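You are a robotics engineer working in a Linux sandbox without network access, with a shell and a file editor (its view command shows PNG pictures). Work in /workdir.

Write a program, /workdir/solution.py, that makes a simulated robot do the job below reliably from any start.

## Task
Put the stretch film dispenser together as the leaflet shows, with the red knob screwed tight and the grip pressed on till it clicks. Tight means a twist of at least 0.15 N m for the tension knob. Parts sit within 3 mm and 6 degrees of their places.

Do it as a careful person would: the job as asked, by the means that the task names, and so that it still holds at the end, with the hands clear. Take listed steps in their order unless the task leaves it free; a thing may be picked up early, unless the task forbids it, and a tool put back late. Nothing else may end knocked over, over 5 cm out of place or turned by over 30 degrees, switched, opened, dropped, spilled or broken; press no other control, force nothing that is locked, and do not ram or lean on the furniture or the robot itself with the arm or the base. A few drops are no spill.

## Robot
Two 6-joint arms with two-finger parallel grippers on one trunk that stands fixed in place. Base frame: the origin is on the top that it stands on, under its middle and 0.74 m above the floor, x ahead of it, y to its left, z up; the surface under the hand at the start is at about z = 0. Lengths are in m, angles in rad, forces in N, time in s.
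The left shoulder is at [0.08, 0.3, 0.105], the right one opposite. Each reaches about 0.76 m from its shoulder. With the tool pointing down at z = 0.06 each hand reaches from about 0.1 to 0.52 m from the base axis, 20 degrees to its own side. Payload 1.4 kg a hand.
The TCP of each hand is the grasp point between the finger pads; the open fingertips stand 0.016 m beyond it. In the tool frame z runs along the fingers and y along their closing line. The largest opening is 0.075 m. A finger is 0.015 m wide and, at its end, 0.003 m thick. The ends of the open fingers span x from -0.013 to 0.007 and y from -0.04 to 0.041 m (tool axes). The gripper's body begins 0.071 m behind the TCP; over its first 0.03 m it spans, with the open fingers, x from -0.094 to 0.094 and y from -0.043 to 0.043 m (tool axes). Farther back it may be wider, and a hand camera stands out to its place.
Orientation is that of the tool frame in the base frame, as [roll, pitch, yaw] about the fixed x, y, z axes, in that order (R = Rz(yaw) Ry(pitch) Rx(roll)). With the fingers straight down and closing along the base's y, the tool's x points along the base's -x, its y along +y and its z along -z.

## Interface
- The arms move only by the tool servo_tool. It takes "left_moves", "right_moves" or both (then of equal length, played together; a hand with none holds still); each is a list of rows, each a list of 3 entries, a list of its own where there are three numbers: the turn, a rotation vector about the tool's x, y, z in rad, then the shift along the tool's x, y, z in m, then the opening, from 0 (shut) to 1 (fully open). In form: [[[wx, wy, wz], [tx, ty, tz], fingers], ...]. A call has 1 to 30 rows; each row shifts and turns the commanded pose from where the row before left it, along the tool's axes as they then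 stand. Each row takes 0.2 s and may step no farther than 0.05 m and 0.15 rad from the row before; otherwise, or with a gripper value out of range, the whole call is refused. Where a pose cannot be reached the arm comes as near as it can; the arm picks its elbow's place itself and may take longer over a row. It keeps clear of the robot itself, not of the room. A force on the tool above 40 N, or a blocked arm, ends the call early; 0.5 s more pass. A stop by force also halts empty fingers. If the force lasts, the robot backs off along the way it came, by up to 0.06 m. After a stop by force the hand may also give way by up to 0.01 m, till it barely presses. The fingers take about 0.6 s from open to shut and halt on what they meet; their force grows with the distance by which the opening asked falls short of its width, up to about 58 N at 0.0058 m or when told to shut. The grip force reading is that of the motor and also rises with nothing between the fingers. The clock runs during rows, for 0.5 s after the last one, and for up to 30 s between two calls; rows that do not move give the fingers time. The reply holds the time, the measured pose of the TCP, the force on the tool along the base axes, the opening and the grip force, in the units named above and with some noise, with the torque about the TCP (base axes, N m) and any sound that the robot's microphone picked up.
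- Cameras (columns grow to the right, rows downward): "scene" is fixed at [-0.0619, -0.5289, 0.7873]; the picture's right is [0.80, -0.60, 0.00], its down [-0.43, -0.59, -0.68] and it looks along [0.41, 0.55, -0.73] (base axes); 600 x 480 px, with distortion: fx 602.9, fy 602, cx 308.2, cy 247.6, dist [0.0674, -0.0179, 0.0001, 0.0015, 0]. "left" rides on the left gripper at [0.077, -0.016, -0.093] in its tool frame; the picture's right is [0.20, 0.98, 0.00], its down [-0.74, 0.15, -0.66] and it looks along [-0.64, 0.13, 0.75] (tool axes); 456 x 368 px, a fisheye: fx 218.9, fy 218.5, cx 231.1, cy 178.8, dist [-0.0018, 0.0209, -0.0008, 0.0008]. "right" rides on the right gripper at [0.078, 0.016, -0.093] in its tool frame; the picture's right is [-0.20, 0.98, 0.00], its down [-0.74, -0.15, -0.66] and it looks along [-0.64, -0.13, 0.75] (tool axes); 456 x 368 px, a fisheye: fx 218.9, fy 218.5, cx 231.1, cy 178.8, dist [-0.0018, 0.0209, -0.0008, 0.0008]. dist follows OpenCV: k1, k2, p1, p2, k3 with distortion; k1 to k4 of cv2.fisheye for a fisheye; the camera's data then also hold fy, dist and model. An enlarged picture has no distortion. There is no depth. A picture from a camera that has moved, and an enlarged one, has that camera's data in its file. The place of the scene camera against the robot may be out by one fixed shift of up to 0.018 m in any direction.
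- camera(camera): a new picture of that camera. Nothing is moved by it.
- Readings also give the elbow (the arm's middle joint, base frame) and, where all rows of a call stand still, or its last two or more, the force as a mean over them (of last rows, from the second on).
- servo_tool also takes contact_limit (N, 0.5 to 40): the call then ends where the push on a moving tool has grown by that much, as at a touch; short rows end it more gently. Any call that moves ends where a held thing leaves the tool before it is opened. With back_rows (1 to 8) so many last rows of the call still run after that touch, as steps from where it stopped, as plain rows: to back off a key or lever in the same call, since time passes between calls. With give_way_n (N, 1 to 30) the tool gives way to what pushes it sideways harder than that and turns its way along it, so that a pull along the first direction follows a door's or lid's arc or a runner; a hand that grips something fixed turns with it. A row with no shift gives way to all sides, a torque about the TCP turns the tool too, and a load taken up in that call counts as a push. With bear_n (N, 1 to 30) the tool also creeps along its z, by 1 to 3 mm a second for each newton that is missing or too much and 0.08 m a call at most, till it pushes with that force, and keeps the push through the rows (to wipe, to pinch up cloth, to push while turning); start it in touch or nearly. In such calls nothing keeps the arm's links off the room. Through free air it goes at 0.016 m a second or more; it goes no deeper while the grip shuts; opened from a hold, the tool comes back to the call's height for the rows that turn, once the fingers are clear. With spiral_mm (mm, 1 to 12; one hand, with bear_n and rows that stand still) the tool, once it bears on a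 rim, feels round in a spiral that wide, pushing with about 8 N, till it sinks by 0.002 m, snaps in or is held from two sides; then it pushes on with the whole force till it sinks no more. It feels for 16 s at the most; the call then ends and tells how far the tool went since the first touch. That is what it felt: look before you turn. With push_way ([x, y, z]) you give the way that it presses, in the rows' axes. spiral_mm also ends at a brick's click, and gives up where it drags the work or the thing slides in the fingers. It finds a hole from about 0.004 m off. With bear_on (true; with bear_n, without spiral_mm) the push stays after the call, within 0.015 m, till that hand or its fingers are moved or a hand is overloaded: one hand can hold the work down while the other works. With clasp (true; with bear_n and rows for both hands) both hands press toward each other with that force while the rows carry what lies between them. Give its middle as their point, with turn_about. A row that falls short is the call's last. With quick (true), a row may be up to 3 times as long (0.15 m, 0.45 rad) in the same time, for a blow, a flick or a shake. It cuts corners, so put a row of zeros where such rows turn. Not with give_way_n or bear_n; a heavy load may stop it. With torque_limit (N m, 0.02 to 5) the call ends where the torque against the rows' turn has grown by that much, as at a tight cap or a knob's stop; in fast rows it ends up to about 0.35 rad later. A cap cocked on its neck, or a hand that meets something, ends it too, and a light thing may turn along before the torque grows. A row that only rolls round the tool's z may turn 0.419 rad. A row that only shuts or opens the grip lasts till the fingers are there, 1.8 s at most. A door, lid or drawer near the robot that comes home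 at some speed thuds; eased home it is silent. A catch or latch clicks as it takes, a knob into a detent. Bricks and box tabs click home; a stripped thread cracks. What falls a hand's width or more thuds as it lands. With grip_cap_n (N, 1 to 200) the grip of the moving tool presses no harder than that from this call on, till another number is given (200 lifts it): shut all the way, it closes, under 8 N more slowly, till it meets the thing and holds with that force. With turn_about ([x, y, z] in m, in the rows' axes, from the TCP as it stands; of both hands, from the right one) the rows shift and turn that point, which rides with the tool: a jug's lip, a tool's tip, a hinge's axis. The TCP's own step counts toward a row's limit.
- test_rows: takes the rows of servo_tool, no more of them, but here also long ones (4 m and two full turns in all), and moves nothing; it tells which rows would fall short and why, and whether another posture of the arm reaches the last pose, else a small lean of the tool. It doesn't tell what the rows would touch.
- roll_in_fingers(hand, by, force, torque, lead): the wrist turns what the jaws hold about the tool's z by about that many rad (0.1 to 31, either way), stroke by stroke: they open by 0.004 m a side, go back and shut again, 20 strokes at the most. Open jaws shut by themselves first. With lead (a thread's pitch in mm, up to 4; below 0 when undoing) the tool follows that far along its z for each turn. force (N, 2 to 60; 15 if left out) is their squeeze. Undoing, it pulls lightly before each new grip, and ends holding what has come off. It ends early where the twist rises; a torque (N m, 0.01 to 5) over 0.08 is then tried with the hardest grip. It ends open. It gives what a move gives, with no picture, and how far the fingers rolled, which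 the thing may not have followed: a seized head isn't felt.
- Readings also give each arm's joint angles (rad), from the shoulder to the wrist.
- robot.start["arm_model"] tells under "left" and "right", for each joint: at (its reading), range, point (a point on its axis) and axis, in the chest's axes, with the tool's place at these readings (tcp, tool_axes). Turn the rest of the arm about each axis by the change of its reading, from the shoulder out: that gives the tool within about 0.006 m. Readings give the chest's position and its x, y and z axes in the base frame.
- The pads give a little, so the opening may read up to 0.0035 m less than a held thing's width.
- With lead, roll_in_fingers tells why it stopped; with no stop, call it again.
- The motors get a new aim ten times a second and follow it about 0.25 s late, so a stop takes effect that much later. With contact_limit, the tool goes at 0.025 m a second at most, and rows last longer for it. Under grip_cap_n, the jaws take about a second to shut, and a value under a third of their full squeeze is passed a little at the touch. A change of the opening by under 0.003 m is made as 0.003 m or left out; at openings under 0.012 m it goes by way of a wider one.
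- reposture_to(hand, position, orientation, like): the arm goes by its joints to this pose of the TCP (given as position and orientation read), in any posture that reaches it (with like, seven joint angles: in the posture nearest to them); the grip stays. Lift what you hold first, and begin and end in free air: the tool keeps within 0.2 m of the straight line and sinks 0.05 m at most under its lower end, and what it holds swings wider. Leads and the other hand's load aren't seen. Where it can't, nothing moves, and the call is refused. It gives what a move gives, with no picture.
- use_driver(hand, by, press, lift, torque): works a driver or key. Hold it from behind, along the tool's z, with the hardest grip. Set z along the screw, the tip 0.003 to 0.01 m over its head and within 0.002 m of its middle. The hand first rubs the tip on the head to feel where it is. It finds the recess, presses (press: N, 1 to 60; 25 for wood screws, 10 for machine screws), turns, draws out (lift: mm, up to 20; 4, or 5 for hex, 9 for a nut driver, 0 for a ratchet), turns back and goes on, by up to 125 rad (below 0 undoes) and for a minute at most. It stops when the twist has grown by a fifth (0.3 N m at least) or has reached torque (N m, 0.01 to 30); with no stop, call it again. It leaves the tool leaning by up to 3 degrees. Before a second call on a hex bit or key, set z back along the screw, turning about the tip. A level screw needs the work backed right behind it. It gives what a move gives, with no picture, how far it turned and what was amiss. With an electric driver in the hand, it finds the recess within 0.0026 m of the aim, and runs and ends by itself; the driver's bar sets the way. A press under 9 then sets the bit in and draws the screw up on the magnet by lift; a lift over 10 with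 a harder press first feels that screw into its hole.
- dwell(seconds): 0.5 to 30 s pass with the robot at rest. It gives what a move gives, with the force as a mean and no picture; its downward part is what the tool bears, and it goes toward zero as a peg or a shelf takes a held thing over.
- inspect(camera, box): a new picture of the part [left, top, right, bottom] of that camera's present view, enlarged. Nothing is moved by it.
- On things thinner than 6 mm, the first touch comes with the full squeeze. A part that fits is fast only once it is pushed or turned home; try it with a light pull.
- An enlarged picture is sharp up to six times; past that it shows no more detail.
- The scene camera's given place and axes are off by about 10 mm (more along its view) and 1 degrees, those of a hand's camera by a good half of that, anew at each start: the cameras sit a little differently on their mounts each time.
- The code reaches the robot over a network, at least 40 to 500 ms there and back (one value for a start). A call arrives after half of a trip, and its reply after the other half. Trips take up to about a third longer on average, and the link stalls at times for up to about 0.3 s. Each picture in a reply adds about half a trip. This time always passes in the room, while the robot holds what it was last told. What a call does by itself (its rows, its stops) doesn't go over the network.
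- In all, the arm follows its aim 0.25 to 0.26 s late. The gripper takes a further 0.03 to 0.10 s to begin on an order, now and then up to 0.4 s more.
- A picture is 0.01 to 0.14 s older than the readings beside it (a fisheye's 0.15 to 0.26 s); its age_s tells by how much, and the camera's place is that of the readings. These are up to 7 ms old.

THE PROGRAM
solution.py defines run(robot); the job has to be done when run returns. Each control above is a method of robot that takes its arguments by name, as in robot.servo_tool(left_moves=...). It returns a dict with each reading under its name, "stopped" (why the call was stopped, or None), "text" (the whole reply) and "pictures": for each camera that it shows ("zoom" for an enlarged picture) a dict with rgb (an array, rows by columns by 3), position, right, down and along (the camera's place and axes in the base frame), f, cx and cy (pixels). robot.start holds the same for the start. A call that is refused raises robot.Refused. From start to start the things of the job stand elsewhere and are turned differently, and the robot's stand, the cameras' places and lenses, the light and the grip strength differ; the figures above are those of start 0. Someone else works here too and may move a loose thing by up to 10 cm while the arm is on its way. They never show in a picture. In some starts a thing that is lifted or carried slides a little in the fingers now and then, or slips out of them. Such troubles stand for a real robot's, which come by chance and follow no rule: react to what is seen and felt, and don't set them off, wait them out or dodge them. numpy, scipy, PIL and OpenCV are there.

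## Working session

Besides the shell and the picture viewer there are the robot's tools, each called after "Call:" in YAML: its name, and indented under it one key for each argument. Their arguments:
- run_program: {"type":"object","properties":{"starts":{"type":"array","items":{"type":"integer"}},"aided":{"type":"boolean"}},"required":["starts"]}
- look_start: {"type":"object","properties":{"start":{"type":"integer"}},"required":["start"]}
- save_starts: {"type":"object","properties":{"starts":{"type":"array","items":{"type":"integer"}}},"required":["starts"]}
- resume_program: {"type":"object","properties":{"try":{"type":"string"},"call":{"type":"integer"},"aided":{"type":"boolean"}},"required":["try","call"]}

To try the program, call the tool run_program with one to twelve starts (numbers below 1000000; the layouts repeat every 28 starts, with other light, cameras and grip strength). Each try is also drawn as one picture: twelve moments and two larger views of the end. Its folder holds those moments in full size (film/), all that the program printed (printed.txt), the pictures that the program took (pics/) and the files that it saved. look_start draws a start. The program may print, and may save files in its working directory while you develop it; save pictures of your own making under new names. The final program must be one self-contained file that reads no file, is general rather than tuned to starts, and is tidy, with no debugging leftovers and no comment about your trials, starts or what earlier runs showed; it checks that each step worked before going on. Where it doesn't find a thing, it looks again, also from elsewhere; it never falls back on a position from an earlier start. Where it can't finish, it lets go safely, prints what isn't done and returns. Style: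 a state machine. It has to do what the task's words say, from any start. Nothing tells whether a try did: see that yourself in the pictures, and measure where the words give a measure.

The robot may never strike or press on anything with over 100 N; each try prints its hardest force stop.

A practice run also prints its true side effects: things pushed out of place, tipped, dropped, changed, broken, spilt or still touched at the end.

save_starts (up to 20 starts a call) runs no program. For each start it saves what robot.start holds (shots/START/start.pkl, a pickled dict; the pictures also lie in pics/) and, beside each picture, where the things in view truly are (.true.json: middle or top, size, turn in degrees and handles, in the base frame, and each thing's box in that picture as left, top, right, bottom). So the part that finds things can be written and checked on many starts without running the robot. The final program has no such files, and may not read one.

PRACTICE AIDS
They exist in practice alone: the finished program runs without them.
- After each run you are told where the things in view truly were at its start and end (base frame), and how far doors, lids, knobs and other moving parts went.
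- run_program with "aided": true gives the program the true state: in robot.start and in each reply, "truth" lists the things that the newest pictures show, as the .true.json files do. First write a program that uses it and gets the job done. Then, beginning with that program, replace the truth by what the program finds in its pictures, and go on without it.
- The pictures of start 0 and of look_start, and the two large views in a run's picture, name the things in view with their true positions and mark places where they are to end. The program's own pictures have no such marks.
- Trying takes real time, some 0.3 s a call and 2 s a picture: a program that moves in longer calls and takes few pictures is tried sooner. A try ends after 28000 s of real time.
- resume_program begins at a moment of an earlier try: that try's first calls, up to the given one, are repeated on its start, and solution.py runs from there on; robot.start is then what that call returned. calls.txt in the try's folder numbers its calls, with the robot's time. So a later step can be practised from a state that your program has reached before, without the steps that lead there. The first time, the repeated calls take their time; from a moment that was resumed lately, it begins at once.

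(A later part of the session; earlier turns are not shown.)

```bash
cd /workdir && cat src/g_job.py
```

```text
# ---------------------------------------------------------------- the job

MOST_STEPS, MOST_SETBACKS = 300, 20
TIGHT = 0.48
FAR = 0.58
TIGHT_ROOMS = (0.0, -0.003, -0.006)

# A way to grip a part: its pose on the board, its pose in the hand, its width there and the opening of the fingers.
Grasp = namedtuple("Grasp", "kind arm place held span opening")


class Job:
    """A state machine: each state does one step, checks it and gives the next state."""

    def __init__(self, robot):
        self.robot, readings = robot, dict(robot.start)
        self.left, self.right = self.arms = [Arm(robot, readings, side) for side in ("left", "right")]
        self.room = Room()
        self.sights = []
        self.frame = self.kind = self.arm = self.spin = self.knob = None
        self.tight = False
        self.troubles, self.setbacks, self.picks = (Setback, robot.Refused), 0, 0

    def run(self):
        state = self.rise
        for _ in range(MOST_STEPS):
            try:
                state = state()
            except self.troubles as trouble:
                print("Setback:", trouble)
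                self.setbacks += 1
                state = self.recover if self.setbacks <= MOST_SETBACKS else None
            if state is None:
                break
        self.finish()

    # ---- looking

    def cover(self, arm, view, kind=None, T=None):
        """What may hide a thing at T, or else all that is known, as bodies in the camera's axes."""
        def in_front(points, by):
            eye = view.camera[:2, 3]
            return T is None or norm(points[..., :2] - eye).min() < norm(apply(T, kind.middle)[:2] - eye) - by

        bodies = [body for other, U in self.room.loose.items() if other is not kind
                  for body in bodies_of(other.shape, U) if in_front(body, 0.02)]
        if self.room.frame is not None and kind is not FRAME:
            standing = frame_shape(self.room.fitted)[1:]
            bodies += [body for body in bodies_of(standing, self.room.frame) if in_front(body.mean(axis=0), 0.01)]
        for holder in self.arms:
            if holder.load not in (None, kind):
                bodies += bodies_of(holder.load.shape, holder.tool @ holder.held)
        return view.fingers + [apply(inv(view.camera), b) for b in bodies]

    def see_frame(self, arm, T, rough=False, behind=()):
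        """Fit the frame, which stands near T, maybe behind some bodies; None if it is not seen well."""
        shape = frame_shape(self.room.fitted)
        view = arm.look(np.vstack(bodies_of(shape, T))[::5], 0.035 if rough else 0.008)
        if view is None:
            return None
        cover = self.cover(arm, view, FRAME, T) + [apply(inv(view.camera), body) for body in behind]
        if rough:
            fits = [match(view, shape, U, U, [0.03] * 3 + [0.08, 0.08, 0.2], cover, 0.06, 0.25)
                    for U in (T, T @ pose(R=rot(Z * np.pi)))]
        else:
            fits = [match(view, shape, T, T, [0.005] * 3 + [0.012, 0.012, 0.02], cover, reach) for reach in (0.02, 0.05, 0.09)]
        best = max(fits, key=lambda fit: fit.support)
        best.sight = (self.arms.index(arm), view.joints, inv(view.camera) @ best.pose)
        return best if best.support > 0.6 and best.points > (45 if best.support > 0.7 and not rough else 80) else None

    def see_rod(self, arm):
        """Fit the bare part of the held part's rod alone; None if it is not seen well."""
        kind, T = arm.load, self.room.frame
        shape = [(tone, body) for tone, body in frame_shape(self.room.fitted) if tone == "steel" and body[0, 0] * kind.rod_x > 0]
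        view = arm.look(np.vstack(bodies_of(shape, T)), 0.012) if shape else None
        if view is None:
            return None
        tip, cover = T @ seat_of(kind, kind.rod_top), self.cover(arm, view, FRAME, T)
        across = unit(np.cross(tip[:3, 3] - view.camera[:3, 3], Z))
        shifts = [pose(across * shift) for shift in np.arange(-9, 9.1, 1.5) * MM]
        best = max((match(view, shape, S @ T, S @ tip, [0.003] * 3 + [0.01, 0.01, 0.001], cover, 0.015) for S in shifts),
                   key=lambda fit: fit.support)
        return best if best.support > 0.68 and best.points > 30 else None

    def see_loose(self, arm, kind, poses):
        """Measure a loose part that rests near one of these poses and note where it is; tells whether it was there."""
        view = arm.look(apply(poses[0], kind.corners), 0.015)
        fit = view and match_resting(view, kind, poses, self.cover(arm, view, kind, poses[0]), self.setbacks > 0)
        if fit:
            self.room.loose[kind] = fit.pose
        return bool(fit)

    def see_neighbours(self, arm, kind):
        """Measure anew the loose parts that are near this one."""
        loose = self.room.loose
        for other in [other for other in loose if other is not kind]:
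            if norm(apply(loose[other], other.middle) - apply(loose[kind], kind.middle)) < 0.15:
                self.see_loose(arm, other, [loose[other]])

    def see_load(self, arm):
        """Measure how the part sits in the fingers, in which it may have slid and swung; tells whether it was seen."""
        kind, T, tip, across = arm.load, arm.tool @ arm.held, apply(arm.tool, TIP), arm.tool[:3, 1]
        slid = [raised(turn_about(tip, rot(across * swung * DEG)) @ T, -down * MM) for down in (0, 8, 16, 24, 32) for swung in (0, -14, 14)]
        best = None
        for guesses in ([T], slid):
            view = arm.look(np.vstack([apply(U, kind.corners) for U in guesses]), 0.008)
            if view is None or abs(arm.width - arm.span) > 0.008:
                return False
            for U, reach in product(guesses, (0.025, 0.08)):
                fit = match(view, arm.load_shape, U, view.tool @ pose(TIP), [0.008, 0.002, 0.008, 0.015, 0.12, 0.015], view.fingers, reach)
                if best is None or fit.support > best.support + 0.05 * (U is not T):
                    best = fit
            if best.support > 0.75:
                break
        seen = best.support > max(0.35, 0.62 - 0.04 * self.picks)
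        if seen:
            arm.held = inv(arm.tool) @ best.pose
        return seen

    def see_from_side(self, arm, T):
        """The pose in the frame of the part that an arm holds near T, as the other arm's camera sees it."""
        kind, watcher = arm.load, self.other(arm)
        frame = self.see_frame(watcher, self.room.frame)
        view = frame and watcher.look(apply(frame.pose @ T, kind.corners), 0.012)
        if not view:
            return None
        expected = frame.pose @ T
        cover = view.fingers + bodies_of(finger_shape(arm.width), inv(view.camera) @ expected @ inv(arm.held))
        fit = max((match(view, arm.load_shape, expected, expected, [0.003] * 3 + [0.05, 0.05, 0.02], cover, reach)
                   for reach in (0.015, 0.04)), key=lambda fit: fit.support)
        return inv(frame.pose) @ fit.pose if fit.support > 0.6 and fit.points > 30 else None

    def see_fitted(self, arm, kind, doubtful=False):
        """Tells whether a part has come down its rod, and notes it then; if that is doubtful, its tone has to show there too."""
        frame = self.see_frame(arm, self.room.frame, behind=bodies_of(kind.shape, self.room.frame @ seat_of(kind)))
        seat = (frame.pose if frame else self.room.frame) @ seat_of(kind)
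        view = arm.look(apply(seat, kind.corners), 0.02)
        if view is None:
            return False
        cover, sideways = self.cover(arm, view, kind, seat), 0.0007 if frame else 0.004
        shape = [("steel", body) for _, body in (kind.shape[-1:] if kind is ORANGE_PLUG else kind.shape)]
        fit = max((match(view, shape, raised(seat, up), raised(seat, up), [sideways, sideways, 0.003, 0.01, 0.01, 0.01], cover, 0.012)
                   for up in np.arange(-0.003, 0.021, 0.003)), key=lambda fit: fit.support)
        up = (inv(seat) @ fit.pose)[2, 3]
        seated = fit.support > 0.55 and fit.points > 40 and -0.006 < up < (0.02 if kind in (KNOB, GRIP) else 0.003)
        if not seated or (doubtful and not stands_out(view, kind.tone, bodies_of(shape, inv(view.camera) @ fit.pose), cover, True)):
            return False
        self.room.fitted.append(kind)
        if kind is KNOB:
            self.knob = levelled(fit.pose, KNOB.middle)
        return True

    def see_knob(self, arm):
        """Measure where the knob is on the spindle and how its lobes stand; tells whether it was seen."""
        view = arm.look(apply(self.knob, KNOB.corners), 0.008)
        shape = [("steel", body) for _, body in KNOB.shape]
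        guesses = [self.knob @ pose(R=rot(Z * turn * DEG)) for turn in (0, -20, 20)]
        fit = view and max((match(view, shape, T, T, [0.002, 0.002, 0.003, 0.015, 0.015, 0.15], view.fingers, reach)
                            for T in guesses for reach in (0.015, 0.035)), key=lambda fit: fit.support)
        if fit and fit.support > 0.55:
            self.knob = levelled(fit.pose, KNOB.middle)
        return bool(fit and fit.support > 0.55)

    def scan(self, arm, kinds):
        """Look for parts in a wide picture from where the hand is."""
        view = arm.look()
        for kind in kinds:
            self.room.loose.pop(kind, None)
        for kind in kinds:
            any(self.see_loose(arm, kind, poses) for poses in sightings(view, kind, self.cover(arm, view), self.setbacks > 0))

    def lookouts(self, attempt):
        """Take the hands in turn to places that overlook the board; each attempt has other places."""
        reach, yaws = ((0.26, (10, -35)), (0.32, (-55, -12, 30)), (0.22, (45, -5, -50)))[attempt % 3]
        for arm in self.arms:
            for yaw in np.array(yaws) * DEG * arm.outward:
                place = pose(arm.base * [1, 1, 0] + reach * level(yaw), tool_axes(yaw, 15 * DEG))
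                self.use(arm)
                self.room.travel(arm, self.room.aloft(arm, place, 0.235))
                yield arm

    # ---- moving

    def park(self, arm, yaw=25, reach=0.24, lean=28):
        yaw = arm.outward * yaw * DEG
        home = self.room.aloft(arm, pose(arm.base * [1, 1, 0] + reach * level(yaw), tool_axes(yaw, lean * DEG)), 0.26)
        if norm(arm.tool[:3, 3] - home[:3, 3]) > 0.03:
            self.room.travel(arm, home)

    def use(self, arm):
        """Take the other arm out of this one's way."""
        other = self.other(arm)
        if other.tool[1, 3] * other.outward < 0.3:
            self.park(other)
        self.arm = arm

    def other(self, arm):
        return self.left if arm is self.right else self.right

    def watch(self, arm, target):
        """Bring the other arm's camera to where it sees a point from the side of this arm's own camera."""
        watcher = self.other(arm)
        hand = apply(arm.tool, np.vstack([HAND_POINTS, finger_points(FULL_OPENING)]))
        own = unit(target - (arm.tool @ arm.mount)[:3, 3])
        watcher.opening = FULL_OPENING
        for choice in (((0.26, 0.31), (32, 42), [(28, 0)]), ((0.21, 0.26), (22, 32, 42, 55), product((28, 14), (0, -18, 18)))):
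            best = (0, None)
            for T in self.room.vantages(watcher, target, *choice, 0.025):
                sight = target - (T @ watcher.mount)[:3, 3]
                apart = norm(apply(T, np.vstack([HAND_POINTS, TIP]))[:, None] - hand).min()
                merit = min(abs(np.cross(own, unit(sight))[2]), 0.75) - norm(sight) + min(watcher.slack(T), 0.4) / 4
                if apart > 0.06 and merit > best[0]:
                    best = (merit, T)
            if best[1] is not None:
                return self.room.travel(watcher, best[1])

    def sight_in(self, arm, mouth):
        """Measure the held part against its rod at this height; each camera is trusted across its line of sight."""
        arm.pause()
        self.check_load(arm)
        fit = self.see_frame(arm, self.room.frame) or self.see_rod(arm)
        if fit:
            self.room.frame = levelled(fit.pose, seat_of(arm.load, mouth)[:3, 3])
        to_frame = inv(self.room.frame)
        own = to_frame @ arm.tool @ arm.held
        side = self.see_from_side(arm, own)
        if side is not None:
            lines = [unit(own[:3, 3] - (to_frame @ a.tool @ a.mount)[:3, 3]) for a in (arm, self.other(arm))]
            along = [np.outer(line, line) for line in lines]
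            shift = [np.eye(3) - 0.97 * along[0] if fit else 0.03 * np.eye(3), np.eye(3) - 0.97 * along[1]]
            turn = [A + 0.1 * np.eye(3) for A in along]
            move = np.linalg.solve(sum(shift), shift[1] @ (side[:3, 3] - own[:3, 3]))
            lean = np.linalg.solve(sum(turn), turn[1] @ rotvec(swing(own[:3, 2], side[:3, 2])))
            arm.held = inv(to_frame @ arm.tool) @ pose(own[:3, 3] + move, rot(lean) @ own[:3, :3])

    def check_load(self, arm):
        if not self.see_load(arm):
            raise Setback(f"the {arm.load.name} does not sit well in the hand")

    def on_rod(self, height, aside=(0, 0, 0)):
        """The tool's pose that has the held part on its rod, with its foot at this height."""
        return self.room.frame @ pose(aside) @ seat_of(self.kind, height) @ self.spin @ inv(self.arm.held)

    def foot(self):
        """Where the held part's foot is in the frame, counted from the foot of its rod."""
        return (inv(self.room.frame @ seat_of(self.kind, 0)) @ self.arm.tool @ self.arm.held)[:3, 3]

    def enter(self, mouth, depth):
        """Ease the held part this far over the tip at this height; where it catches, lift it and aim anew."""
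        arm = self.arm
        for attempt in range(7):
            for _ in range(3):
                arm.line(self.on_rod(mouth + 0.015), 0.007, rest=1)
                self.sight_in(arm, mouth)
                off = inv(self.on_rod(self.foot()[2]) @ arm.held) @ arm.tool @ arm.held
                if norm(off[:3, 3]) < 0.004 and norm(off[:2, 2]) < 3 * DEG:
                    break
            aim, aside = arm.aim, 0.0013 * level(attempt * 2.4) * (attempt > 1)
            for height in mouth + np.linspace(0.011, -depth, 2 + int((0.011 + depth) / 0.004)):
                arm.line(self.on_rod(height, aside), 0.003)
                for radius in (0.003, 0.005):
                    if self.foot()[2] > height + 0.004 > mouth - 0.02 and height < mouth - 0.006:
                        arm.wiggle(radius)
                if self.foot()[2] > height + 0.008:
                    break
            if self.foot()[2] < mouth - depth / 2:
                return
            arm.retrace(aim, 0.005)
        raise Setback(f"the {self.kind.name} does not go onto its rod")

    def lower(self, end):
        """Lower the held part along its rod, which may guide it a little aside; tells whether it got to this height."""
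        arm, start = self.arm, self.foot()[2]
        for height in np.linspace(start, end, 2 + int((start - end) / 0.015))[1:]:
            aim = arm.aim
            arm.line(self.on_rod(height, np.clip(self.foot(), -0.0008, 0.0008) * [1, 1, 0]), 0.005)
< truncated lines 277-419 >
...f.promising(arm, kind, U) for U in ends):
                    return spun @ T
        raise Setback(f"there is no room to set the {kind.name} down")

    def at_knob(self, yaw):
        R = tool_axes(yaw, KNOB.tilt)
        return pose(self.knob[:3, 3] + Z * KNOB.tip - R @ TIP, R)

    def knob_yaws(self):
        """The headings with which the left hand can stand at the knob."""
        yaws = self.left.bearing(self.knob[:3, 3]) + np.arange(-70, 71) * DEG
        return yaws[[self.left.slack(self.at_knob(yaw)) > 0.07 for yaw in yaws]]

    def swing_round(self, goal):
        """Swing the open hand round the knob to this heading."""
        start = facing(self.left.tool)
        self.left.follow([self.at_knob(yaw) for yaw in np.linspace(start, goal, int(abs(goal - start) / 0.13) + 2)[1:]], rest=1)

    def twist_knob(self, sink):
        """Turn the held knob clockwise as far as the arm can, or till it is tight; tells whether it is tight."""
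        arm, start = self.left, self.knob @ inv(self.left.held)
        idle = arm.read("ft_torque")[2]

        def turned(angle):
            return raised(turn_about(self.knob[:3, 3], rot(-Z * angle)) @ start, -sink * min(1, 4 * angle))

        def angle_now():
            return -heading((arm.tool @ inv(start))[:3, 0])

        most = 0
        while most < 120 * DEG and arm.slack(turned(most + DEG)) > 0.075:
            most += DEG
        free = arm.follow([turned(a) for a in np.linspace(0, most, int(most / 0.13) + 2)[1:]], rest=2, torque_limit=0.3)
        load = arm.read("ft_torque")[2] - idle
        for step in range(16 if load > 0.2 or not free else 0):
            if load > TIGHT or angle_now() > most + DEG or (step > 4 and load < 0.15):
                break
            arm.line(turned(angle_now() + 3 * DEG), rest=2)
            load = arm.read("ft_torque")[2] - idle
        self.knob = pose(self.knob[:3, 3], rot(-Z * angle_now()) @ self.knob[:3, :3])
        return load > TIGHT

    def clicked(self):
        return any("snap" in sound or "click" in sound for arm in self.arms for sound in arm.sounds)

    def missing(self):
        held = [arm.load for arm in self.arms]
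        return [kind for kind in (ROLL, KNOB, COLLAR, ORANGE_PLUG, DISC, GRIP, BLACK_PLUG)
                if kind not in self.room.things() and kind not in held]

    def lift_clear(self, arm):
        """Raise the fingertips, or the held part, over the rod that they are at; elsewhere lean and draw in if need be."""
        T = arm.tool
        low = apply(T, [TIP] if arm.load is None else apply(arm.held, arm.load.corners))[:, 2].min()
        near = self.room.frame is not None and self.room.gap(T[None, :3, 3], self.room.loose) < 0.04
        rise = max(0.035, BOARD + self.kind.rod_top + 0.02 - low) if near else 0.05
        goals = [] if near and arm.load else [self.room.aloft(arm, pose(-inward * level(arm.bearing(T[:3, 3]))) @ T, T[2, 3] + rise)
                                              for inward in ((0,) if near else (0, 0.02, 0.05))]
        arm.line(next((goal for goal in goals if goal is not None), raised(T, rise)), 0.012, rest=1)

    # ---- states

    def rise(self):
        for arm in self.arms:
            start = arm.tool
            for height, lean in ((0.17, 13), (0.24, 24)):
                arm.line(pose([start[0, 3], start[1, 3], height], tool_axes(0, lean * DEG)))
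        return self.learn_fingers

    def learn_fingers(self):
        """See where the fingertips truly are in each hand's picture, against another background if need be."""
        for arm in self.arms:
            for yaw, reach, lean in ((25, 0.24, 28), (0, 0.27, 35), (45, 0.24, 45), (-20, 0.22, 25), (10, 0.3, 55)):
                self.park(arm, yaw, reach, lean)
                if fit_fingers(arm):
                    break
            else:
                raise Setback(f"the {arm.side} fingers were not made out")
        return self.find_frame

    def find_frame(self):
        for attempt in range(3):
            for arm in self.lookouts(attempt):
                view = arm.look()
                for T, in sightings(view, FRAME, view.fingers):
                    fit = self.see_frame(arm, T, rough=True)
                    if fit:
                        self.sights = [fit.sight]
                        self.room.frame, _ = calibrate(self.arms, self.sights, fit.pose)
                        self.room.floor = BOARD + ROLL.height
                        return self.learn_arms
        raise Setback("the frame was not found")

    def learn_arms(self):
        """Look at the frame from many sides, to learn how the arms truly stand."""
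        room = self.room
        for k, arm in enumerate(self.arms):
            self.use(arm)
            poses = room.vantages(arm, apply(room.frame, Z * 0.05), (0.22, 0.27, 0.33), (10, 20, 30, 42), [(17, 0)], 0.045)
            been = [joints for j, joints, _ in self.sights if j == k]
            while poses and sum(sight[0] == k for sight in self.sights) < 6:
                novelty = [min([norm(arm.joints(T) - q) for q in been], default=0) for T in poses]
                room.travel(arm, poses.pop(int(np.argmax(novelty))))
                been.append(arm.joints(arm.tool))
                fit = self.see_frame(arm, room.frame, rough=True)
                if fit and fit.pose[:3, 0] @ room.frame[:3, 0] > 0.9:
                    self.sights.append(fit.sight)
                    room.frame, _ = calibrate(self.arms, self.sights, room.frame)
        self.frame = room.frame
        return self.survey

    def survey(self):
        """Look over the board till each part's place is known; one that left the hand may also be on its rod."""
        self.room.floor = BOARD + (ROLL.height if ROLL in self.missing() else 0.05)
        for attempt in range(3):
            for arm in self.lookouts(attempt):
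                self.scan(arm, self.missing())
                if self.kind in self.missing():
                    self.see_fitted(arm, self.kind, doubtful=True)
                if not self.missing():
                    return self.choose
        raise Setback("not found: " + ", ".join(kind.name for kind in self.missing()))

    def choose(self):
        """Go on with what the leaflet shows next."""
        room = self.room
        room.frame, room.floor = self.frame, BOARD
        if KNOB in room.fitted and not self.tight:
            return self.reach_knob
        if GRIP in room.fitted:
            return None if self.clicked() else self.press
        kind = next(kind for kind in PARTS if kind not in room.fitted)
        self.kind, self.picks = kind, self.picks * (kind is self.kind)
        return self.survey if self.missing() else self.pick

    def pick(self):
        room = self.room
        self.picks += 1
        kind, arm, T, held, span, opening = self.plan_pick()
        self.use(arm)
        room.travel(arm, self.overlook(arm, kind, T @ inv(held), T))
        for above in (0.008, None):
            if not self.see_loose(arm, kind, [T]):
                arm.line(self.overlook(arm, kind, T @ inv(held), T), rest=1)
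                self.scan(arm, [kind])
                raise Setback(f"the {kind.name} was not seen where it had been")
            change = untwist(inv(T) @ room.loose[kind])
            if norm(change[:3]) > 0.015 or norm(change[3:] / [1, 1, 3]) > 0.17:
                return self.choose
            T = room.loose[kind]
            grasp = T @ inv(held)
            if above:
                self.see_neighbours(arm, kind)
                if room.clearance(arm, grasp, opening, [kind]) < 0:
                    raise Setback(f"there is too little room round the {kind.name}")
                arm.line(self.hover(kind, grasp, T, above), 0.012, rest=1)
        arm.come_down(grasp)
        arm.held = inv(arm.tool) @ T
        del room.loose[kind]
        arm.shut(kind, span)
        arm.line(raised(arm.tool, 0.035), 0.008, rest=1)
        self.check_load(arm)
        due = kind is self.kind and arm is self.fitter(kind) and kind.ready(T)
        self.spin = self.plan_fitting(arm, kind, arm.held) if due else None
        return self.relay if self.spin is None else self.thread

    def relay(self):
        """Set the held part down where, and how, it can be taken better."""
        arm, kind, room = self.arm, self.arm.load, self.room
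        self.use(arm)
        T = self.plan_relay(arm, kind)
        room.travel(arm, raised(T, 0.035) @ inv(arm.held))
        self.see_load(arm)
        arm.line(raised(T, 0.008) @ inv(arm.held), 0.008)
        arm.line(raised(T, -0.003) @ inv(arm.held), 0.004)
        arm.open(kind.opening)
        arm.line(self.hover(kind, arm.tool, T, 0.015), 0.012, rest=1)
        if not self.see_loose(arm, kind, [T if kind is GRIP else pose(apply(T, kind.middle) * [1, 1, 0]) @ kind.resting(0)]):
            self.scan(arm, [kind])
        return self.choose

    def thread(self):
        """Lower the part over its rod as far as the hand can follow it, and let it go."""
        arm, kind, room, top = self.arm, self.kind, self.room, self.kind.rod_top
        self.left.sounds, self.right.sounds = [], []
        self.use(arm)
        room.travel(arm, self.on_rod(top + 0.03))
        self.watch(arm, apply(room.frame, [kind.rod_x, 0, top + 0.015]))
        self.check_load(arm)
        self.enter(top, 0.008 if kind is KNOB else 0.013)
        if kind is KNOB:
            return self.start_knob
        if kind is ROLL:
            self.lower(BLACK_PLUG.seat + BLACK_PLUG.height + 0.03)
            self.enter(BLACK_PLUG.seat + BLACK_PLUG.height, 0.015)
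        end = self.foot()[2]
        while end > kind.seat and room.clearance(arm, self.on_rod(end - 0.001), kind.opening, room.fitted) > 0.007:
            end -= 0.001
        if not self.lower(end) and self.foot()[2] > top - 0.02:
            raise Setback(f"the {kind.name} sticks on its rod")
        arm.open(kind.opening)
        if kind is GRIP:
            arm.line(self.on_rod(top + 0.03), 0.012, rest=1)
        else:
            self.lift_clear(arm)
        return self.check_seat

    def check_seat(self):
        """See that the part has come to rest in its place."""
        if not any(self.see_fitted(arm, self.kind) for arm in (self.other(self.arm), self.arm)):
            raise Setback(f"the {self.kind.name} is not seen in its place")
        return self.choose

    def start_knob(self):
        """Give the knob its first turn, so that the thread takes it."""
        arm = self.left
        self.knob = self.on_rod(self.foot()[2]) @ arm.held
        self.room.fitted.append(KNOB)
        self.twist_knob(0.003)
        arm.open(KNOB.opening)
        self.lift_clear(arm)
        return self.reach_knob

    def reach_knob(self):
        arm, room = self.left, self.room
        self.use(arm)
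        arm.opening = KNOB.opening
        for turn in (0, 0.5, -0.5):
            yaw = arm.bearing(self.knob[:3, 3]) + turn
            room.travel(arm, room.aloft(arm, self.at_knob(yaw), self.at_knob(yaw)[2, 3] + 0.035))
            if self.see_knob(arm):
                arm.line(self.at_knob(yaw), 0.008)
                return self.grip_knob
        room.fitted.remove(KNOB)
        raise Setback("the knob is not on the spindle")

    def grip_knob(self):
        """Go back round the knob and take it by two flats."""
        arm, first = self.left, self.knob_yaws().max()
        self.swing_round(first)
        self.see_knob(arm)
        yaw = first - (first - heading(self.knob[:3, 0]) + 4 * DEG) % (60 * DEG) + 4 * DEG
        self.swing_round(min(yaw, first))
        arm.held = inv(self.at_knob(min(yaw, first))) @ self.knob
        arm.shut(KNOB, KNOB.width)
        return self.turn_knob

    def turn_knob(self):
        arm = self.left
        tight = self.twist_knob(0.0005)
        arm.open(KNOB.opening)
        if not tight:
            return self.grip_knob
        self.see_knob(arm)
        self.lift_clear(arm)
        if (inv(self.room.frame) @ self.knob)[2, 3] > KNOB.seat + 0.004:
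            raise Setback("the knob sticks before it is down")
        self.tight = True
        return self.choose

    def press(self):
        """Push the rubber grip down with the shut fingertips till it clicks."""
        room, arm = self.room, self.left
        self.use(arm)
        seat = room.frame @ seat_of(GRIP)
        for tilt in range(8, 40, 4):
            R = tool_axes(0, tilt * DEG)
            touch = pose(Z * GRIP.height - R @ TIP, R)
            spins = self.placings(arm, GRIP, inv(touch), [seat, raised(seat, 0.04)], [GRIP])
            if spins:
                break
        else:
            raise Setback("the top of the rubber grip cannot be reached")
        arm.opening = FULL_OPENING
        room.travel(arm, raised(seat, 0.04) @ spins[0] @ touch)
        fit = self.see_frame(arm, room.frame)
        if fit:
            room.frame = levelled(fit.pose, [POST_X, 0, POST_TOP])
        seat = room.frame @ seat_of(GRIP)
        arm.open(0)
        for up in (0.015, 0.008):
            arm.line(raised(seat, up) @ spins[0] @ touch, 0.005)
        aim = arm.aim
        for _ in range(18):
            arm.line(raised(arm.tool, -0.005), rest=2)
            if arm.read("wrist_force")[2] > (15 if self.clicked() else 33):
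                break
        arm.retrace(aim, 0.025)
        arm.open(FULL_OPENING)
        if not self.clicked():
            raise Setback("the rubber grip has not clicked")
        return self.choose

    def recover(self):
        """Get the working hand into free air and go on from what is known."""
        arm, room = self.arm, self.room
        if self.frame is None:
            return self.learn_fingers if room.frame is None else self.learn_arms
        if arm.load is KNOB and KNOB in room.fitted:
            arm.open(KNOB.opening)
        if room.flight(arm, arm.tool) < 0.015:
            self.lift_clear(arm)
        return self.relay if arm.load else self.choose

    def finish(self):
        """Set down what is still held, take the hands away and tell what is not done."""
        for arm in self.arms:
            try:
                if arm.load and arm.load not in self.room.fitted:
                    self.lift_clear(arm)
                    self.relay()
            except self.troubles:
                arm.play([arm.row(pose(arm.tool[2, :3] * -0.01))] * 25, contact_limit=6)
            try:
                arm.open(arm.opening)
                if self.room.flight(arm, arm.tool) < 0.015:
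                    self.lift_clear(arm)
                self.park(arm)
            except self.troubles as trouble:
                print("Setback:", trouble)
        undone = [f"the {kind.name} is not fitted" for kind in PARTS if kind not in self.room.fitted]
        undone += ["the knob is not tight"] * (not self.tight) + ["the grip has not clicked"] * (not self.clicked())
        print("Not done: " + "; ".join(undone) if undone else "The dispenser is put together.")


def run(robot):
    Job(robot).run()
```

```bash
cd /workdir && sed -n 274,422p src/g_job.py
```

```text
        for height in np.linspace(start, end, 2 + int((start - end) / 0.015))[1:]:
            aim = arm.aim
            arm.line(self.on_rod(height, np.clip(self.foot(), -0.0008, 0.0008) * [1, 1, 0]), 0.005)
            if self.foot()[2] > height + 0.009:
                arm.wiggle(0.004)
            if self.foot()[2] > height + 0.009:
                arm.retrace(aim, 0)
                return False
        return True

    def hover(self, kind, grasp, T, above):
        """The grasp, raised till the fingertips are this far above the part."""
        return raised(grasp, apply(T, kind.corners)[:, 2].max() + above - apply(grasp, TIP)[2])

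    def overlook(self, arm, kind, grasp, T):
        """The pose over a grasp from which the part is looked at first."""
        return self.room.aloft(arm, grasp, self.hover(kind, grasp, T, 0.05)[2, 3])

    @staticmethod
    def standing_grips(kind, T, bearing):
        """The tool's poses on a part that stands at T, each with the part's pose as it is then counted, and its awkwardness."""
        for spin in np.arange(0, 360, 60 if kind is KNOB else 12) * DEG:
            spun = T @ pose(R=rot(Z * spin))
            turn = abs(wrap(heading(spun[:3, 0]) - bearing)) / DEG
            for tilt in np.r_[kind.tilt + np.array([0, -4, 6, 12]) * DEG, np.array([2, 12, 44]) * DEG] if turn < 105 else []:
                R = tool_axes(0, tilt)
                yield spun @ pose(Z * kind.tip - R @ TIP, R), spun, turn / 25 + abs(tilt - kind.tilt) / DEG / 5

    @staticmethod
    def lying_grips(kind, T):
        """The same for a part that lies or is upside down; the farther the hand can then right it, the better."""
        for U in [T] + [T @ turn_about(kind.middle, rot(X * np.pi))] * kind.reversible:
            waist, ground = apply(U, Z * kind.waist), apply(U, kind.corners)[:, 2].min()
            first, step = (heading(U[:3, 2]), 180) if lies(U) else (heading(U[:3, 0]), 60 if kind is KNOB else 20)
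            for yaw, tilt in product(first + np.arange(0, 360, step) * DEG, np.array([0, -10, 10, -20, 20, -30, 32, 44]) * DEG):
                R, lowest = tool_axes(yaw, tilt), ground + 0.004 + 0.005 * abs(tilt)
                tip = waist + R[:, 2] * np.clip((waist[2] - lowest) / np.cos(tilt), 0.004, 0.0105)
                grasp = raised(pose(tip - R @ TIP, R), max(0, lowest - tip[2]))
                yield grasp, U, abs(tilt) / DEG / 10 + (kind is not GRIP) * lean_left(inv(grasp) @ U) / DEG / 2

    def grasps(self, arm, kind, T, least=0.003):
        """Ways to grip a part that rests at T with at least this much room, best first; after failed picks their order varies."""
        room, found, chance = self.room, [], np.random.default_rng(self.picks)
        span = kind.width if kind.ready(T) else 2 * kind.radius - 0.003 * (kind is KNOB)
        for grasp, U, awkward in self.standing_grips(kind, T, arm.bearing(T[:3, 3])) if lean_of(T) <= 0.5 else self.lying_grips(kind, T):
            poses = [grasp, raised(grasp, 0.035), self.hover(kind, grasp, T, 0.008)]
            for opening, merit in ((kind.opening, 0), (span + 0.009, -8)):
                clear = min(room.clearance(arm, V, opening, [kind]) for V in poses)
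                over = self.overlook(arm, kind, grasp, T) if clear > least else None
                if over is not None and room.clearance(arm, over, opening, [kind]) > 0.008:
                    merit += min(clear, 0.016) / MM - awkward + chance.normal() * np.clip(self.picks - 2, 0, 4)
                    found.append((merit, Grasp(kind, arm, U, inv(grasp) @ U, span, opening)))
                    break
        return [grasp for _, grasp in sorted(found, key=lambda pair: -pair[0])]

    def placings(self, arm, kind, held, poses, skip=()):
        """The free spins about the vertical for these poses of a held part, best first."""
        found = []
        for spin in np.arange(0, 360, 8) * DEG:
            tools = [turn_about(T[:3, 3], rot(Z * spin)) @ T @ inv(held) for T in poses]
            slack = min(arm.slack(T) for T in tools)
            if slack > 0.1:
                turn = abs(wrap(facing(tools[0]) - arm.bearing(tools[0][:3, 3]))) / DEG
                clear = min(self.room.clearance(arm, T, kind.opening, skip) for T in tools)
                if clear > 0.003:
                    found.append((min(clear, 0.025) * 1000 - turn / 10 + min(slack, 0.25) * 20, spin))
        return [pose(R=rot(Z * spin)) for _, spin in sorted(found, reverse=True)]

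    def plan_fitting(self, arm, kind, held):
        """The spin with which a part so held can go over its rod; None if there is none."""
        heights = (kind.rod_top + 0.03, max(kind.seat, kind.rod_top - 0.05))
        poses = [self.room.frame @ seat_of(kind, height) for height in heights]
        return next(iter(self.placings(arm, kind, held, poses, self.room.fitted)), None)

    def fitter(self, kind):
        return self.right if kind is GRIP else self.left

    def fitting_grasps(self, kind, T):
        """The grasps of a part that rests at T with which it can be fitted."""
        arm = self.fitter(kind)
        handy = kind.ready(T) and norm((apply(T, kind.middle) - arm.base)[:2]) < FAR
        return (g for g in (self.grasps(arm, kind, T)[:20] if handy else []) if self.plan_fitting(g.arm, kind, g.held) is not None)

    def any_grasps(self, kind, *rooms):
        """The grasps of a loose part by either hand; the right one goes first unless the part is far from it."""
        T = self.room.loose[kind]
        arms = sorted(self.arms, key=lambda arm: norm(T[:3, 3] - arm.base) + 0.17 * (arm is self.left))
        return (grasp for least in rooms for arm in arms for grasp in self.grasps(arm, kind, T, least)[:10])

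    def choices(self):
        """What may be picked now, best first. Parts that the roll would box in, or that are in the way, are moved aside."""
        kind, loose = self.kind, self.room.loose
        spindle = apply(self.room.frame, X * SPINDLE_X)
        for other in PARTS[PARTS.index(ROLL) + 1:] if kind is ROLL else []:
            if norm((apply(loose[other], other.middle) - spindle)[:2]) < 0.1:
                yield from self.any_grasps(other, 0.003, *TIGHT_ROOMS)
        yield from self.fitting_grasps(kind, loose[kind])
        yield from self.any_grasps(kind, 0.003)
        for other in sorted(set(loose) - {kind}, key=lambda other: norm(loose[other][:3, 3] - loose[kind][:3, 3])):
            if norm(loose[other][:3, 3] - loose[kind][:3, 3]) < 0.17:
                yield from self.any_grasps(other, 0.003)
        yield from self.any_grasps(kind, *TIGHT_ROOMS)

    def plan_pick(self):
        """The best grasp to which there is a free way."""
        for most_lack in (0.006, 0.02):
            for grasp in self.choices():
                kind, arm, T, held, _, arm.opening = grasp
                if self.room.route(arm, self.overlook(arm, kind, T @ inv(held), T))[1] < most_lack:
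                    return grasp
        raise Setback(f"the {self.kind.name} cannot be gripped where it is")

    @staticmethod
    def settings(arm, kind):
        """The ways to set the held part down at the origin, the most upright first; each with the pose that it then drops into."""
        if kind is GRIP:
            rest = kind.resting(kind.rests[0])
            yield rest @ pose(R=rot(-Z * (heading(arm.held[2, :3]) + 30 * DEG))), rest
            return
        points = np.vstack([kind.corners, apply(inv(arm.held), finger_points(round(arm.span, 3)))])
        for lean in sorted(np.r_[0, righting_tilt(arm.held) - np.arange(-38, 47, 7) * DEG], key=abs):
            R = rot(arm.held[1, :3] * lean)
            T = pose(Z * (BOARD - (points @ R[2]).min()) - R @ kind.middle * [1, 1, 0], R)
            for rest, most in zip(kind.rests, kind.settles):
                if rest - 5 * DEG <= abs(lean) <= most + 2 * DEG and apply(T, kind.corners)[:, 2].min() < BOARD + 0.02:
                    yield T, pose(R=rot(Z * heading(R[:, 2]))) @ kind.resting(rest)

    def promising(self, arm, kind, T):
        """Whether a part that rests at T can be fitted from there, or else be righted a good deal further."""
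        if kind.ready(T):
            return any(self.fitting_grasps(kind, T))
        return any(lean_left(grasp.held) <= max(0.1, lean_of(T) - 0.9) for grasp in self.grasps(arm, kind, T)[:1])

    def plan_relay(self, arm, kind):
        """A promising pose on the board for the held part."""
        room = self.room
        sides = (-1, 1) if arm is self.left and kind is not GRIP else (-1,)
        spots = [room.frame[:3, 3] * [1, 1, 0] + [x, side * y, 0]
                 for x, y, side in product(np.arange(-0.06, 0.1, 0.03), np.arange(0.26, 0.1, -0.03), sides)]
        spots.sort(key=lambda p: 0.1 * norm(p - self.fitter(kind).base) - min(room.gap(p[None] + Z * 0.017), 0.085))
        for (setting, rest), spot in product(self.settings(arm, kind), spots):
            T = pose(spot) @ setting
            for spin in self.placings(arm, kind, arm.held, [T, raised(T, 0.04)])[:None if lies(rest) else 1]:
                spun = turn_about(T[:3, 3], spin[:3, :3])
                ends = [spun @ pose(spot, rot(Z * more * DEG)) @ rest for more in (0, -20, 20)]
                if room.gap(apply(ends[0], kind.corners)) > 0.008 and all(self.promising(arm, kind, U) for U in ends):
                    return spun @ T
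        raise Setback(f"there is no room to set the {kind.name} down")
```

```bash
cd /workdir && cat src/a_geom.py src/b_things.py
```

```text
from collections import namedtuple
from functools import lru_cache
from itertools import product

import cv2
import numpy as np
from scipy.optimize import least_squares
from scipy.spatial.transform import Rotation

# ---------------------------------------------------------------- geometry

X, Y, Z = np.eye(3)
DEG = np.pi / 180
MM = 0.001


def unit(v):
    v = np.asarray(v, float)
    return v / (np.linalg.norm(v, axis=-1, keepdims=True) + 1e-12)


def norm(v):
    return np.linalg.norm(v, axis=-1)


def rot(w):
    return cv2.Rodrigues(np.asarray(w, float))[0]


def rotvec(R):
    return Rotation.from_matrix(R[:3, :3]).as_rotvec()


def swing(a, b):
    """The least rotation that takes direction a to direction b."""
    axis = np.cross(a, b)
    return rot(unit(axis) * np.arctan2(norm(axis), np.dot(a, b)))


def pose(p=(0, 0, 0), R=None):
    T = np.eye(4)
    T[:3, 3] = p
    if R is not None:
        T[:3, :3] = R
    return T


def inv(T):
    return pose(-T[:3, :3].T @ T[:3, 3], T[:3, :3].T)


def apply(T, points):
    return np.asarray(points) @ T[:3, :3].T + T[:3, 3]


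def twist(x):
    return pose(x[:3], rot(x[3:6]))


def untwist(T):
    return np.r_[T[:3, 3], rotvec(T)]


def turn_about(point, R):
    return pose(point - R @ point, R)


def levelled(T, point):
    """The pose set level, with this point of it kept in its place."""
    R = rot(Z * heading(T[:3, 0]))
    return pose(apply(T, point) - R @ point, R)


def wrap(a):
    return (a + np.pi) % (2 * np.pi) - np.pi


def heading(v):
    return np.arctan2(v[1], v[0])


def level(yaw):
    return np.array([np.cos(yaw), np.sin(yaw), 0.0])


def angle_about(axis, a, b):
    a, b = a - axis * (a @ axis), b - axis * (b @ axis)
    return np.arctan2(axis @ np.cross(a, b), a @ b)


def tool_axes(yaw, tilt):
    """Fingers down with the camera behind them, swung by tilt toward the heading yaw."""
    return rot(Z * yaw) @ rot(-Y * tilt) @ np.diag([-1.0, 1.0, -1.0])


def facing(T):
    """The heading yaw of a tool's pose."""
    return heading(np.cross(T[:3, 1], Z))


def lean_of(T):
    return np.arccos(np.clip(T[2, 2], -1, 1))


def lies(T):
    return 0.5 < lean_of(T) < np.pi - 0.5


def righting_tilt(held):
    """The tool's tilt at which a part that is so held stands upright."""
    return np.arctan2(-held[0, 2], -held[2, 2])


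def lean_left(held):
    """How far a part that is so held still leans when the hand, close to the board, has righted it all it can."""
    tilt = righting_tilt(held)
    return abs(tilt - np.clip(tilt, -28 * DEG, 40 * DEG))


def lathe(profile, centre=(0, 0), n=48):
    """The corners of a convex turned body; (radius, height) pairs and centre are in mm."""
    a = np.arange(n) * 2 * np.pi / n
    return MM * np.vstack([np.c_[centre[0] + r * np.cos(a), centre[1] + r * np.sin(a), np.full(n, z)]
                           for r, z in profile])


def box(xs, ys, zs):
    return np.array([[x, y, z] for x in xs for y in ys for z in zs], float)


# ---------------------------------------------------------------- the things

BOARD = 0.012
PLATE = 0.008
SPINDLE_X, SPINDLE_TOP = 0.042, 0.156
POST_X, POST_TOP = -0.056, 0.108
FULL_OPENING = 0.075
TIP = np.array([-0.002, 0.0, 0.016])

CHROMA = np.array([[1, -1, 0] / np.sqrt(2), [1, 1, -2] / np.sqrt(6)], np.float32)
HUES = {"blue": (-118, 25), "brown": (59, 12), "green": (172, 28), "orange": (60, 12), "brass": (78, 9), "red": (34, 12)}


def puck(radius, low, high, edge):
    return lathe([(radius - edge, low), (radius, low + edge), (radius, high - edge), (radius - edge, high)])


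class Kind:
    """A sort of part. Its origin is the middle of its foot, and its z is up once it is fitted.

    Given in mm: seat, the height of its foot in the frame; width, where it is gripped; tip, the height
    of the fingertips on it; waist, the height at which it is gripped if it does not stand.
    Given in degrees: tilt, how far the hand best leans with it; rests, the leans in which it can rest,
    each with the greatest lean from which it settles into that one."""

    def __init__(self, name, tone, bodies, seat=0, width=0, tip=0, waist=0, tilt=0, rests=((0, 0),), squeeze=40,
                 rod=(SPINDLE_X, SPINDLE_TOP)):
        self.name, self.tone, self.squeeze = name, tone, squeeze
        self.seat, self.width, self.tip, self.waist = seat * MM, width * MM, tip * MM, waist * MM
        self.tilt, (self.rests, self.settles) = tilt * DEG, np.array(rests).T * DEG
        self.reversible = rests[-1][0] == 90
        self.rod_x, self.rod_top = rod
        self.shape = [(tone, body) for body in bodies]
        self.corners = np.vstack(bodies)
        self.height, self.radius = self.corners[:, 2].max(), norm(self.corners[:, :2]).max()
        self.middle = Z * self.height / 2
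        self.solids = list({(0, 0, 0, round(norm(b[:, :2]).max(), 4), b[:, 2].min(), b[:, 2].max()) for b in bodies})
        self.opening = min(FULL_OPENING, 2 * self.radius + 0.017)

    def resting(self, lean):
        """Its pose on the board with its middle over the origin, leaning this far toward x."""
        R = rot(Y * lean) @ rot(Z * 30 * DEG * (lean > 0))
        return pose(Z * (BOARD - (self.corners @ R[2]).min()) - R @ self.middle * [1, 1, 0], R)

    def settled(self, T):
        """A pose of it, with its lean changed to the nearest one at rest."""
        lean = min(self.rests, key=lambda rest: abs(rest - lean_of(T)))
        return turn_about(apply(T, self.middle), swing(T[:3, 2], np.sin(lean) * level(heading(T[:3, 2])) + np.cos(lean) * Z)) @ T

    def ready(self, T):
        """Whether it rests at T in a way from which it can be picked and fitted."""
        return lean_of(T) <= 0.5 or lies(T) and self.rests[0] > 0


DISC = Kind("brake disc", "brown", [puck(22, 0, 9, 0.6)], seat=8, width=44, tip=5, waist=4.5, tilt=33,
            rests=((0, 60), (90, 90)))
BLACK_PLUG = Kind("black core plug", "dark", [puck(29, 0, 5.5, 0.6), lathe([(18.6, 5.5), (18.6, 20.6), (16, 27)])],
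                  seat=17, width=37.2, tip=11, waist=3, tilt=30, rests=((0, 60), (121, 129), (180, 180)))
ROLL = Kind("stretch film roll", "green", [puck(28.1, 0, 100, 1.3)],
            seat=22.5, width=56, tip=59, waist=58, tilt=30, rests=((0, 22), (90, 90)), squeeze=20)
ORANGE_PLUG = Kind("orange core plug", "orange", [lathe([(16, 0), (18.6, 6), (18.6, 20)]), puck(28, 20, 29, 0.6)],
                   seat=102.5, width=56, tip=25, waist=24.5, tilt=24, rests=((0, 36), (59, 106), (180, 180)))
COLLAR = Kind("thrust collar", "brass", [puck(15, 0, 9, 0.75)], seat=131.5, width=30, tip=5, waist=4.5, tilt=24,
              rests=((0, 60), (90, 90)))
KNOB = Kind("tension knob", "red",
            [puck(11, 0, 10.5, 0.5), lathe([(18.4, 10), (18.4, 21.7), (15.4, 25)])]
            + [lathe([(7.4, 10), (7.4, 21.7), (4.4, 25)], 14.1 * level(a * DEG), 24) for a in range(30, 360, 60)],
            seat=140.5, width=37.2, tip=7, waist=16.5, tilt=22, rests=((0, 28), (53, 70), (90, 106), (180, 180)))
GRIP = Kind("rubber grip", "dark", [lathe([(18.3, 0), (18.3, 6.4), (15.7, 12.3)]), lathe([(15.7, 12.3), (15.7, 107.8), (13.5, 110)])],
            seat=8, width=31.4, tip=62, waist=62, tilt=40, rests=((91.4, 91.4), (0, 0)), squeeze=6, rod=(POST_X, POST_TOP))
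STACK = [DISC, BLACK_PLUG, ROLL, ORANGE_PLUG, COLLAR, KNOB]
PARTS = STACK + [GRIP]

FRAME = Kind("dispenser frame", "blue",
             [np.vstack([lathe([(7.5, 0), (7.5, 7.2), (6.7, 8)], (x, y), 24) for x in (-77.5, 77.5) for y in (-32.5, 32.5)])])
RODS = [(SPINDLE_X, 0, 0, 0.005, 0, SPINDLE_TOP), (POST_X, 0, 0, 0.008, 0, POST_TOP)]
STOPS = (0, 0.0895, 0.044, 0.005, 0, 0.0055)
FRAME.solids = [(0, 0.08, 0.035, 0.005, 0, PLATE), STOPS] + RODS


def seat_of(kind, height=None):
    """A part's pose in the frame: seated, or with its foot at this height."""
    return pose([kind.rod_x, 0, kind.seat if height is None else height])


def moved(shape, T):
    return [(tone, apply(T, body)) for tone, body in shape]


def frame_shape(fitted):
    """The frame with these parts on it, as seen from above and from the side of the post."""
    shape, top = list(FRAME.shape), PLATE / MM
    for kind in STACK:
        if kind in fitted:
            shape += [(tone, b) for tone, b in moved(kind.shape, seat_of(kind)) if b[:, 2].max() > (top + 1) * MM]
            top = (kind.seat + kind.height) / MM
    for radius, low, high in ((5, top, 136), (4, max(top, 136), SPINDLE_TOP / MM)):
        if low < high:
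            shape.append(("steel", lathe([(radius, low), (radius, high - 0.5), (radius - 0.5, high)], (SPINDLE_X / MM, 0), 24)))
    if GRIP in fitted:
        return shape + moved(GRIP.shape, seat_of(GRIP))
    return shape + [("steel", lathe([(8, PLATE / MM), (8, POST_TOP / MM - 4), (5.8, POST_TOP / MM)], (POST_X / MM, 0), 24))]


def finger_shape(opening):
    """The fingers in tool axes; each row is a cross-section: z, front x, back x, thickness."""
    sections = np.array([(16, 3.8, -8.9, 2.85), (-11.8, 4.2, -29, 7.5), (-45, 6.4, -53, 19), (-60, 7, -94, 24)]) * MM
    bodies = []
    for pair in zip(sections, sections[1:]):
        for side in (-1, 1):
            body = np.array([(x, y, z) for z, front, back, thick in pair
                             for x, y in ((front, 0), (front, thick), (back, 0), (back, 0.00285))])
            body[:, 1] = side * (body[:, 1] + opening / 2 + 0.0002)
            bodies.append(body)
    return [("dark" if k < 4 else None, body) for k, body in enumerate(bodies)]


@lru_cache(maxsize=None)
def finger_points(opening):
    """Points on the outside of the fingers, in tool axes."""
    points = []
    for z in np.linspace(0.016, -0.06, 13):
        back = np.interp(z, [-0.045, 0.016], [-0.094, -0.009])
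        front, thick = np.interp(z, [0, 0.016], [0.007, 0.004]), np.interp(z, [-0.06, -0.012, 0.016], [0.027, 0.008, 0.003])
        for x in np.linspace(front, back, 2 + int((front - back) / 0.014)):
            points += [(x, side * (opening / 2 + y), z) for side in (-1, 1) for y in (0, thick)]
    return np.array(points)


# The palm, the camera's bar and the wrist, as lowest and highest corners in tool axes.
HAND_BLOCKS = np.array([[(-94, -43, -110), (7, 43, -60)], [(0, -32, -120), (98, 32, -90)], [(-84, -40, -205), (-4, 40, -110)]]) * MM
HAND_POINTS = np.vstack([box(*np.linspace(low, high, 5).T[:2], (low[2], high[2])) for low, high in HAND_BLOCKS])
ROD_POINTS = np.array([(x, 0, z, radius) for x, _, _, radius, _, top in RODS for z in np.linspace(0.02, top - radius, 20)])
```

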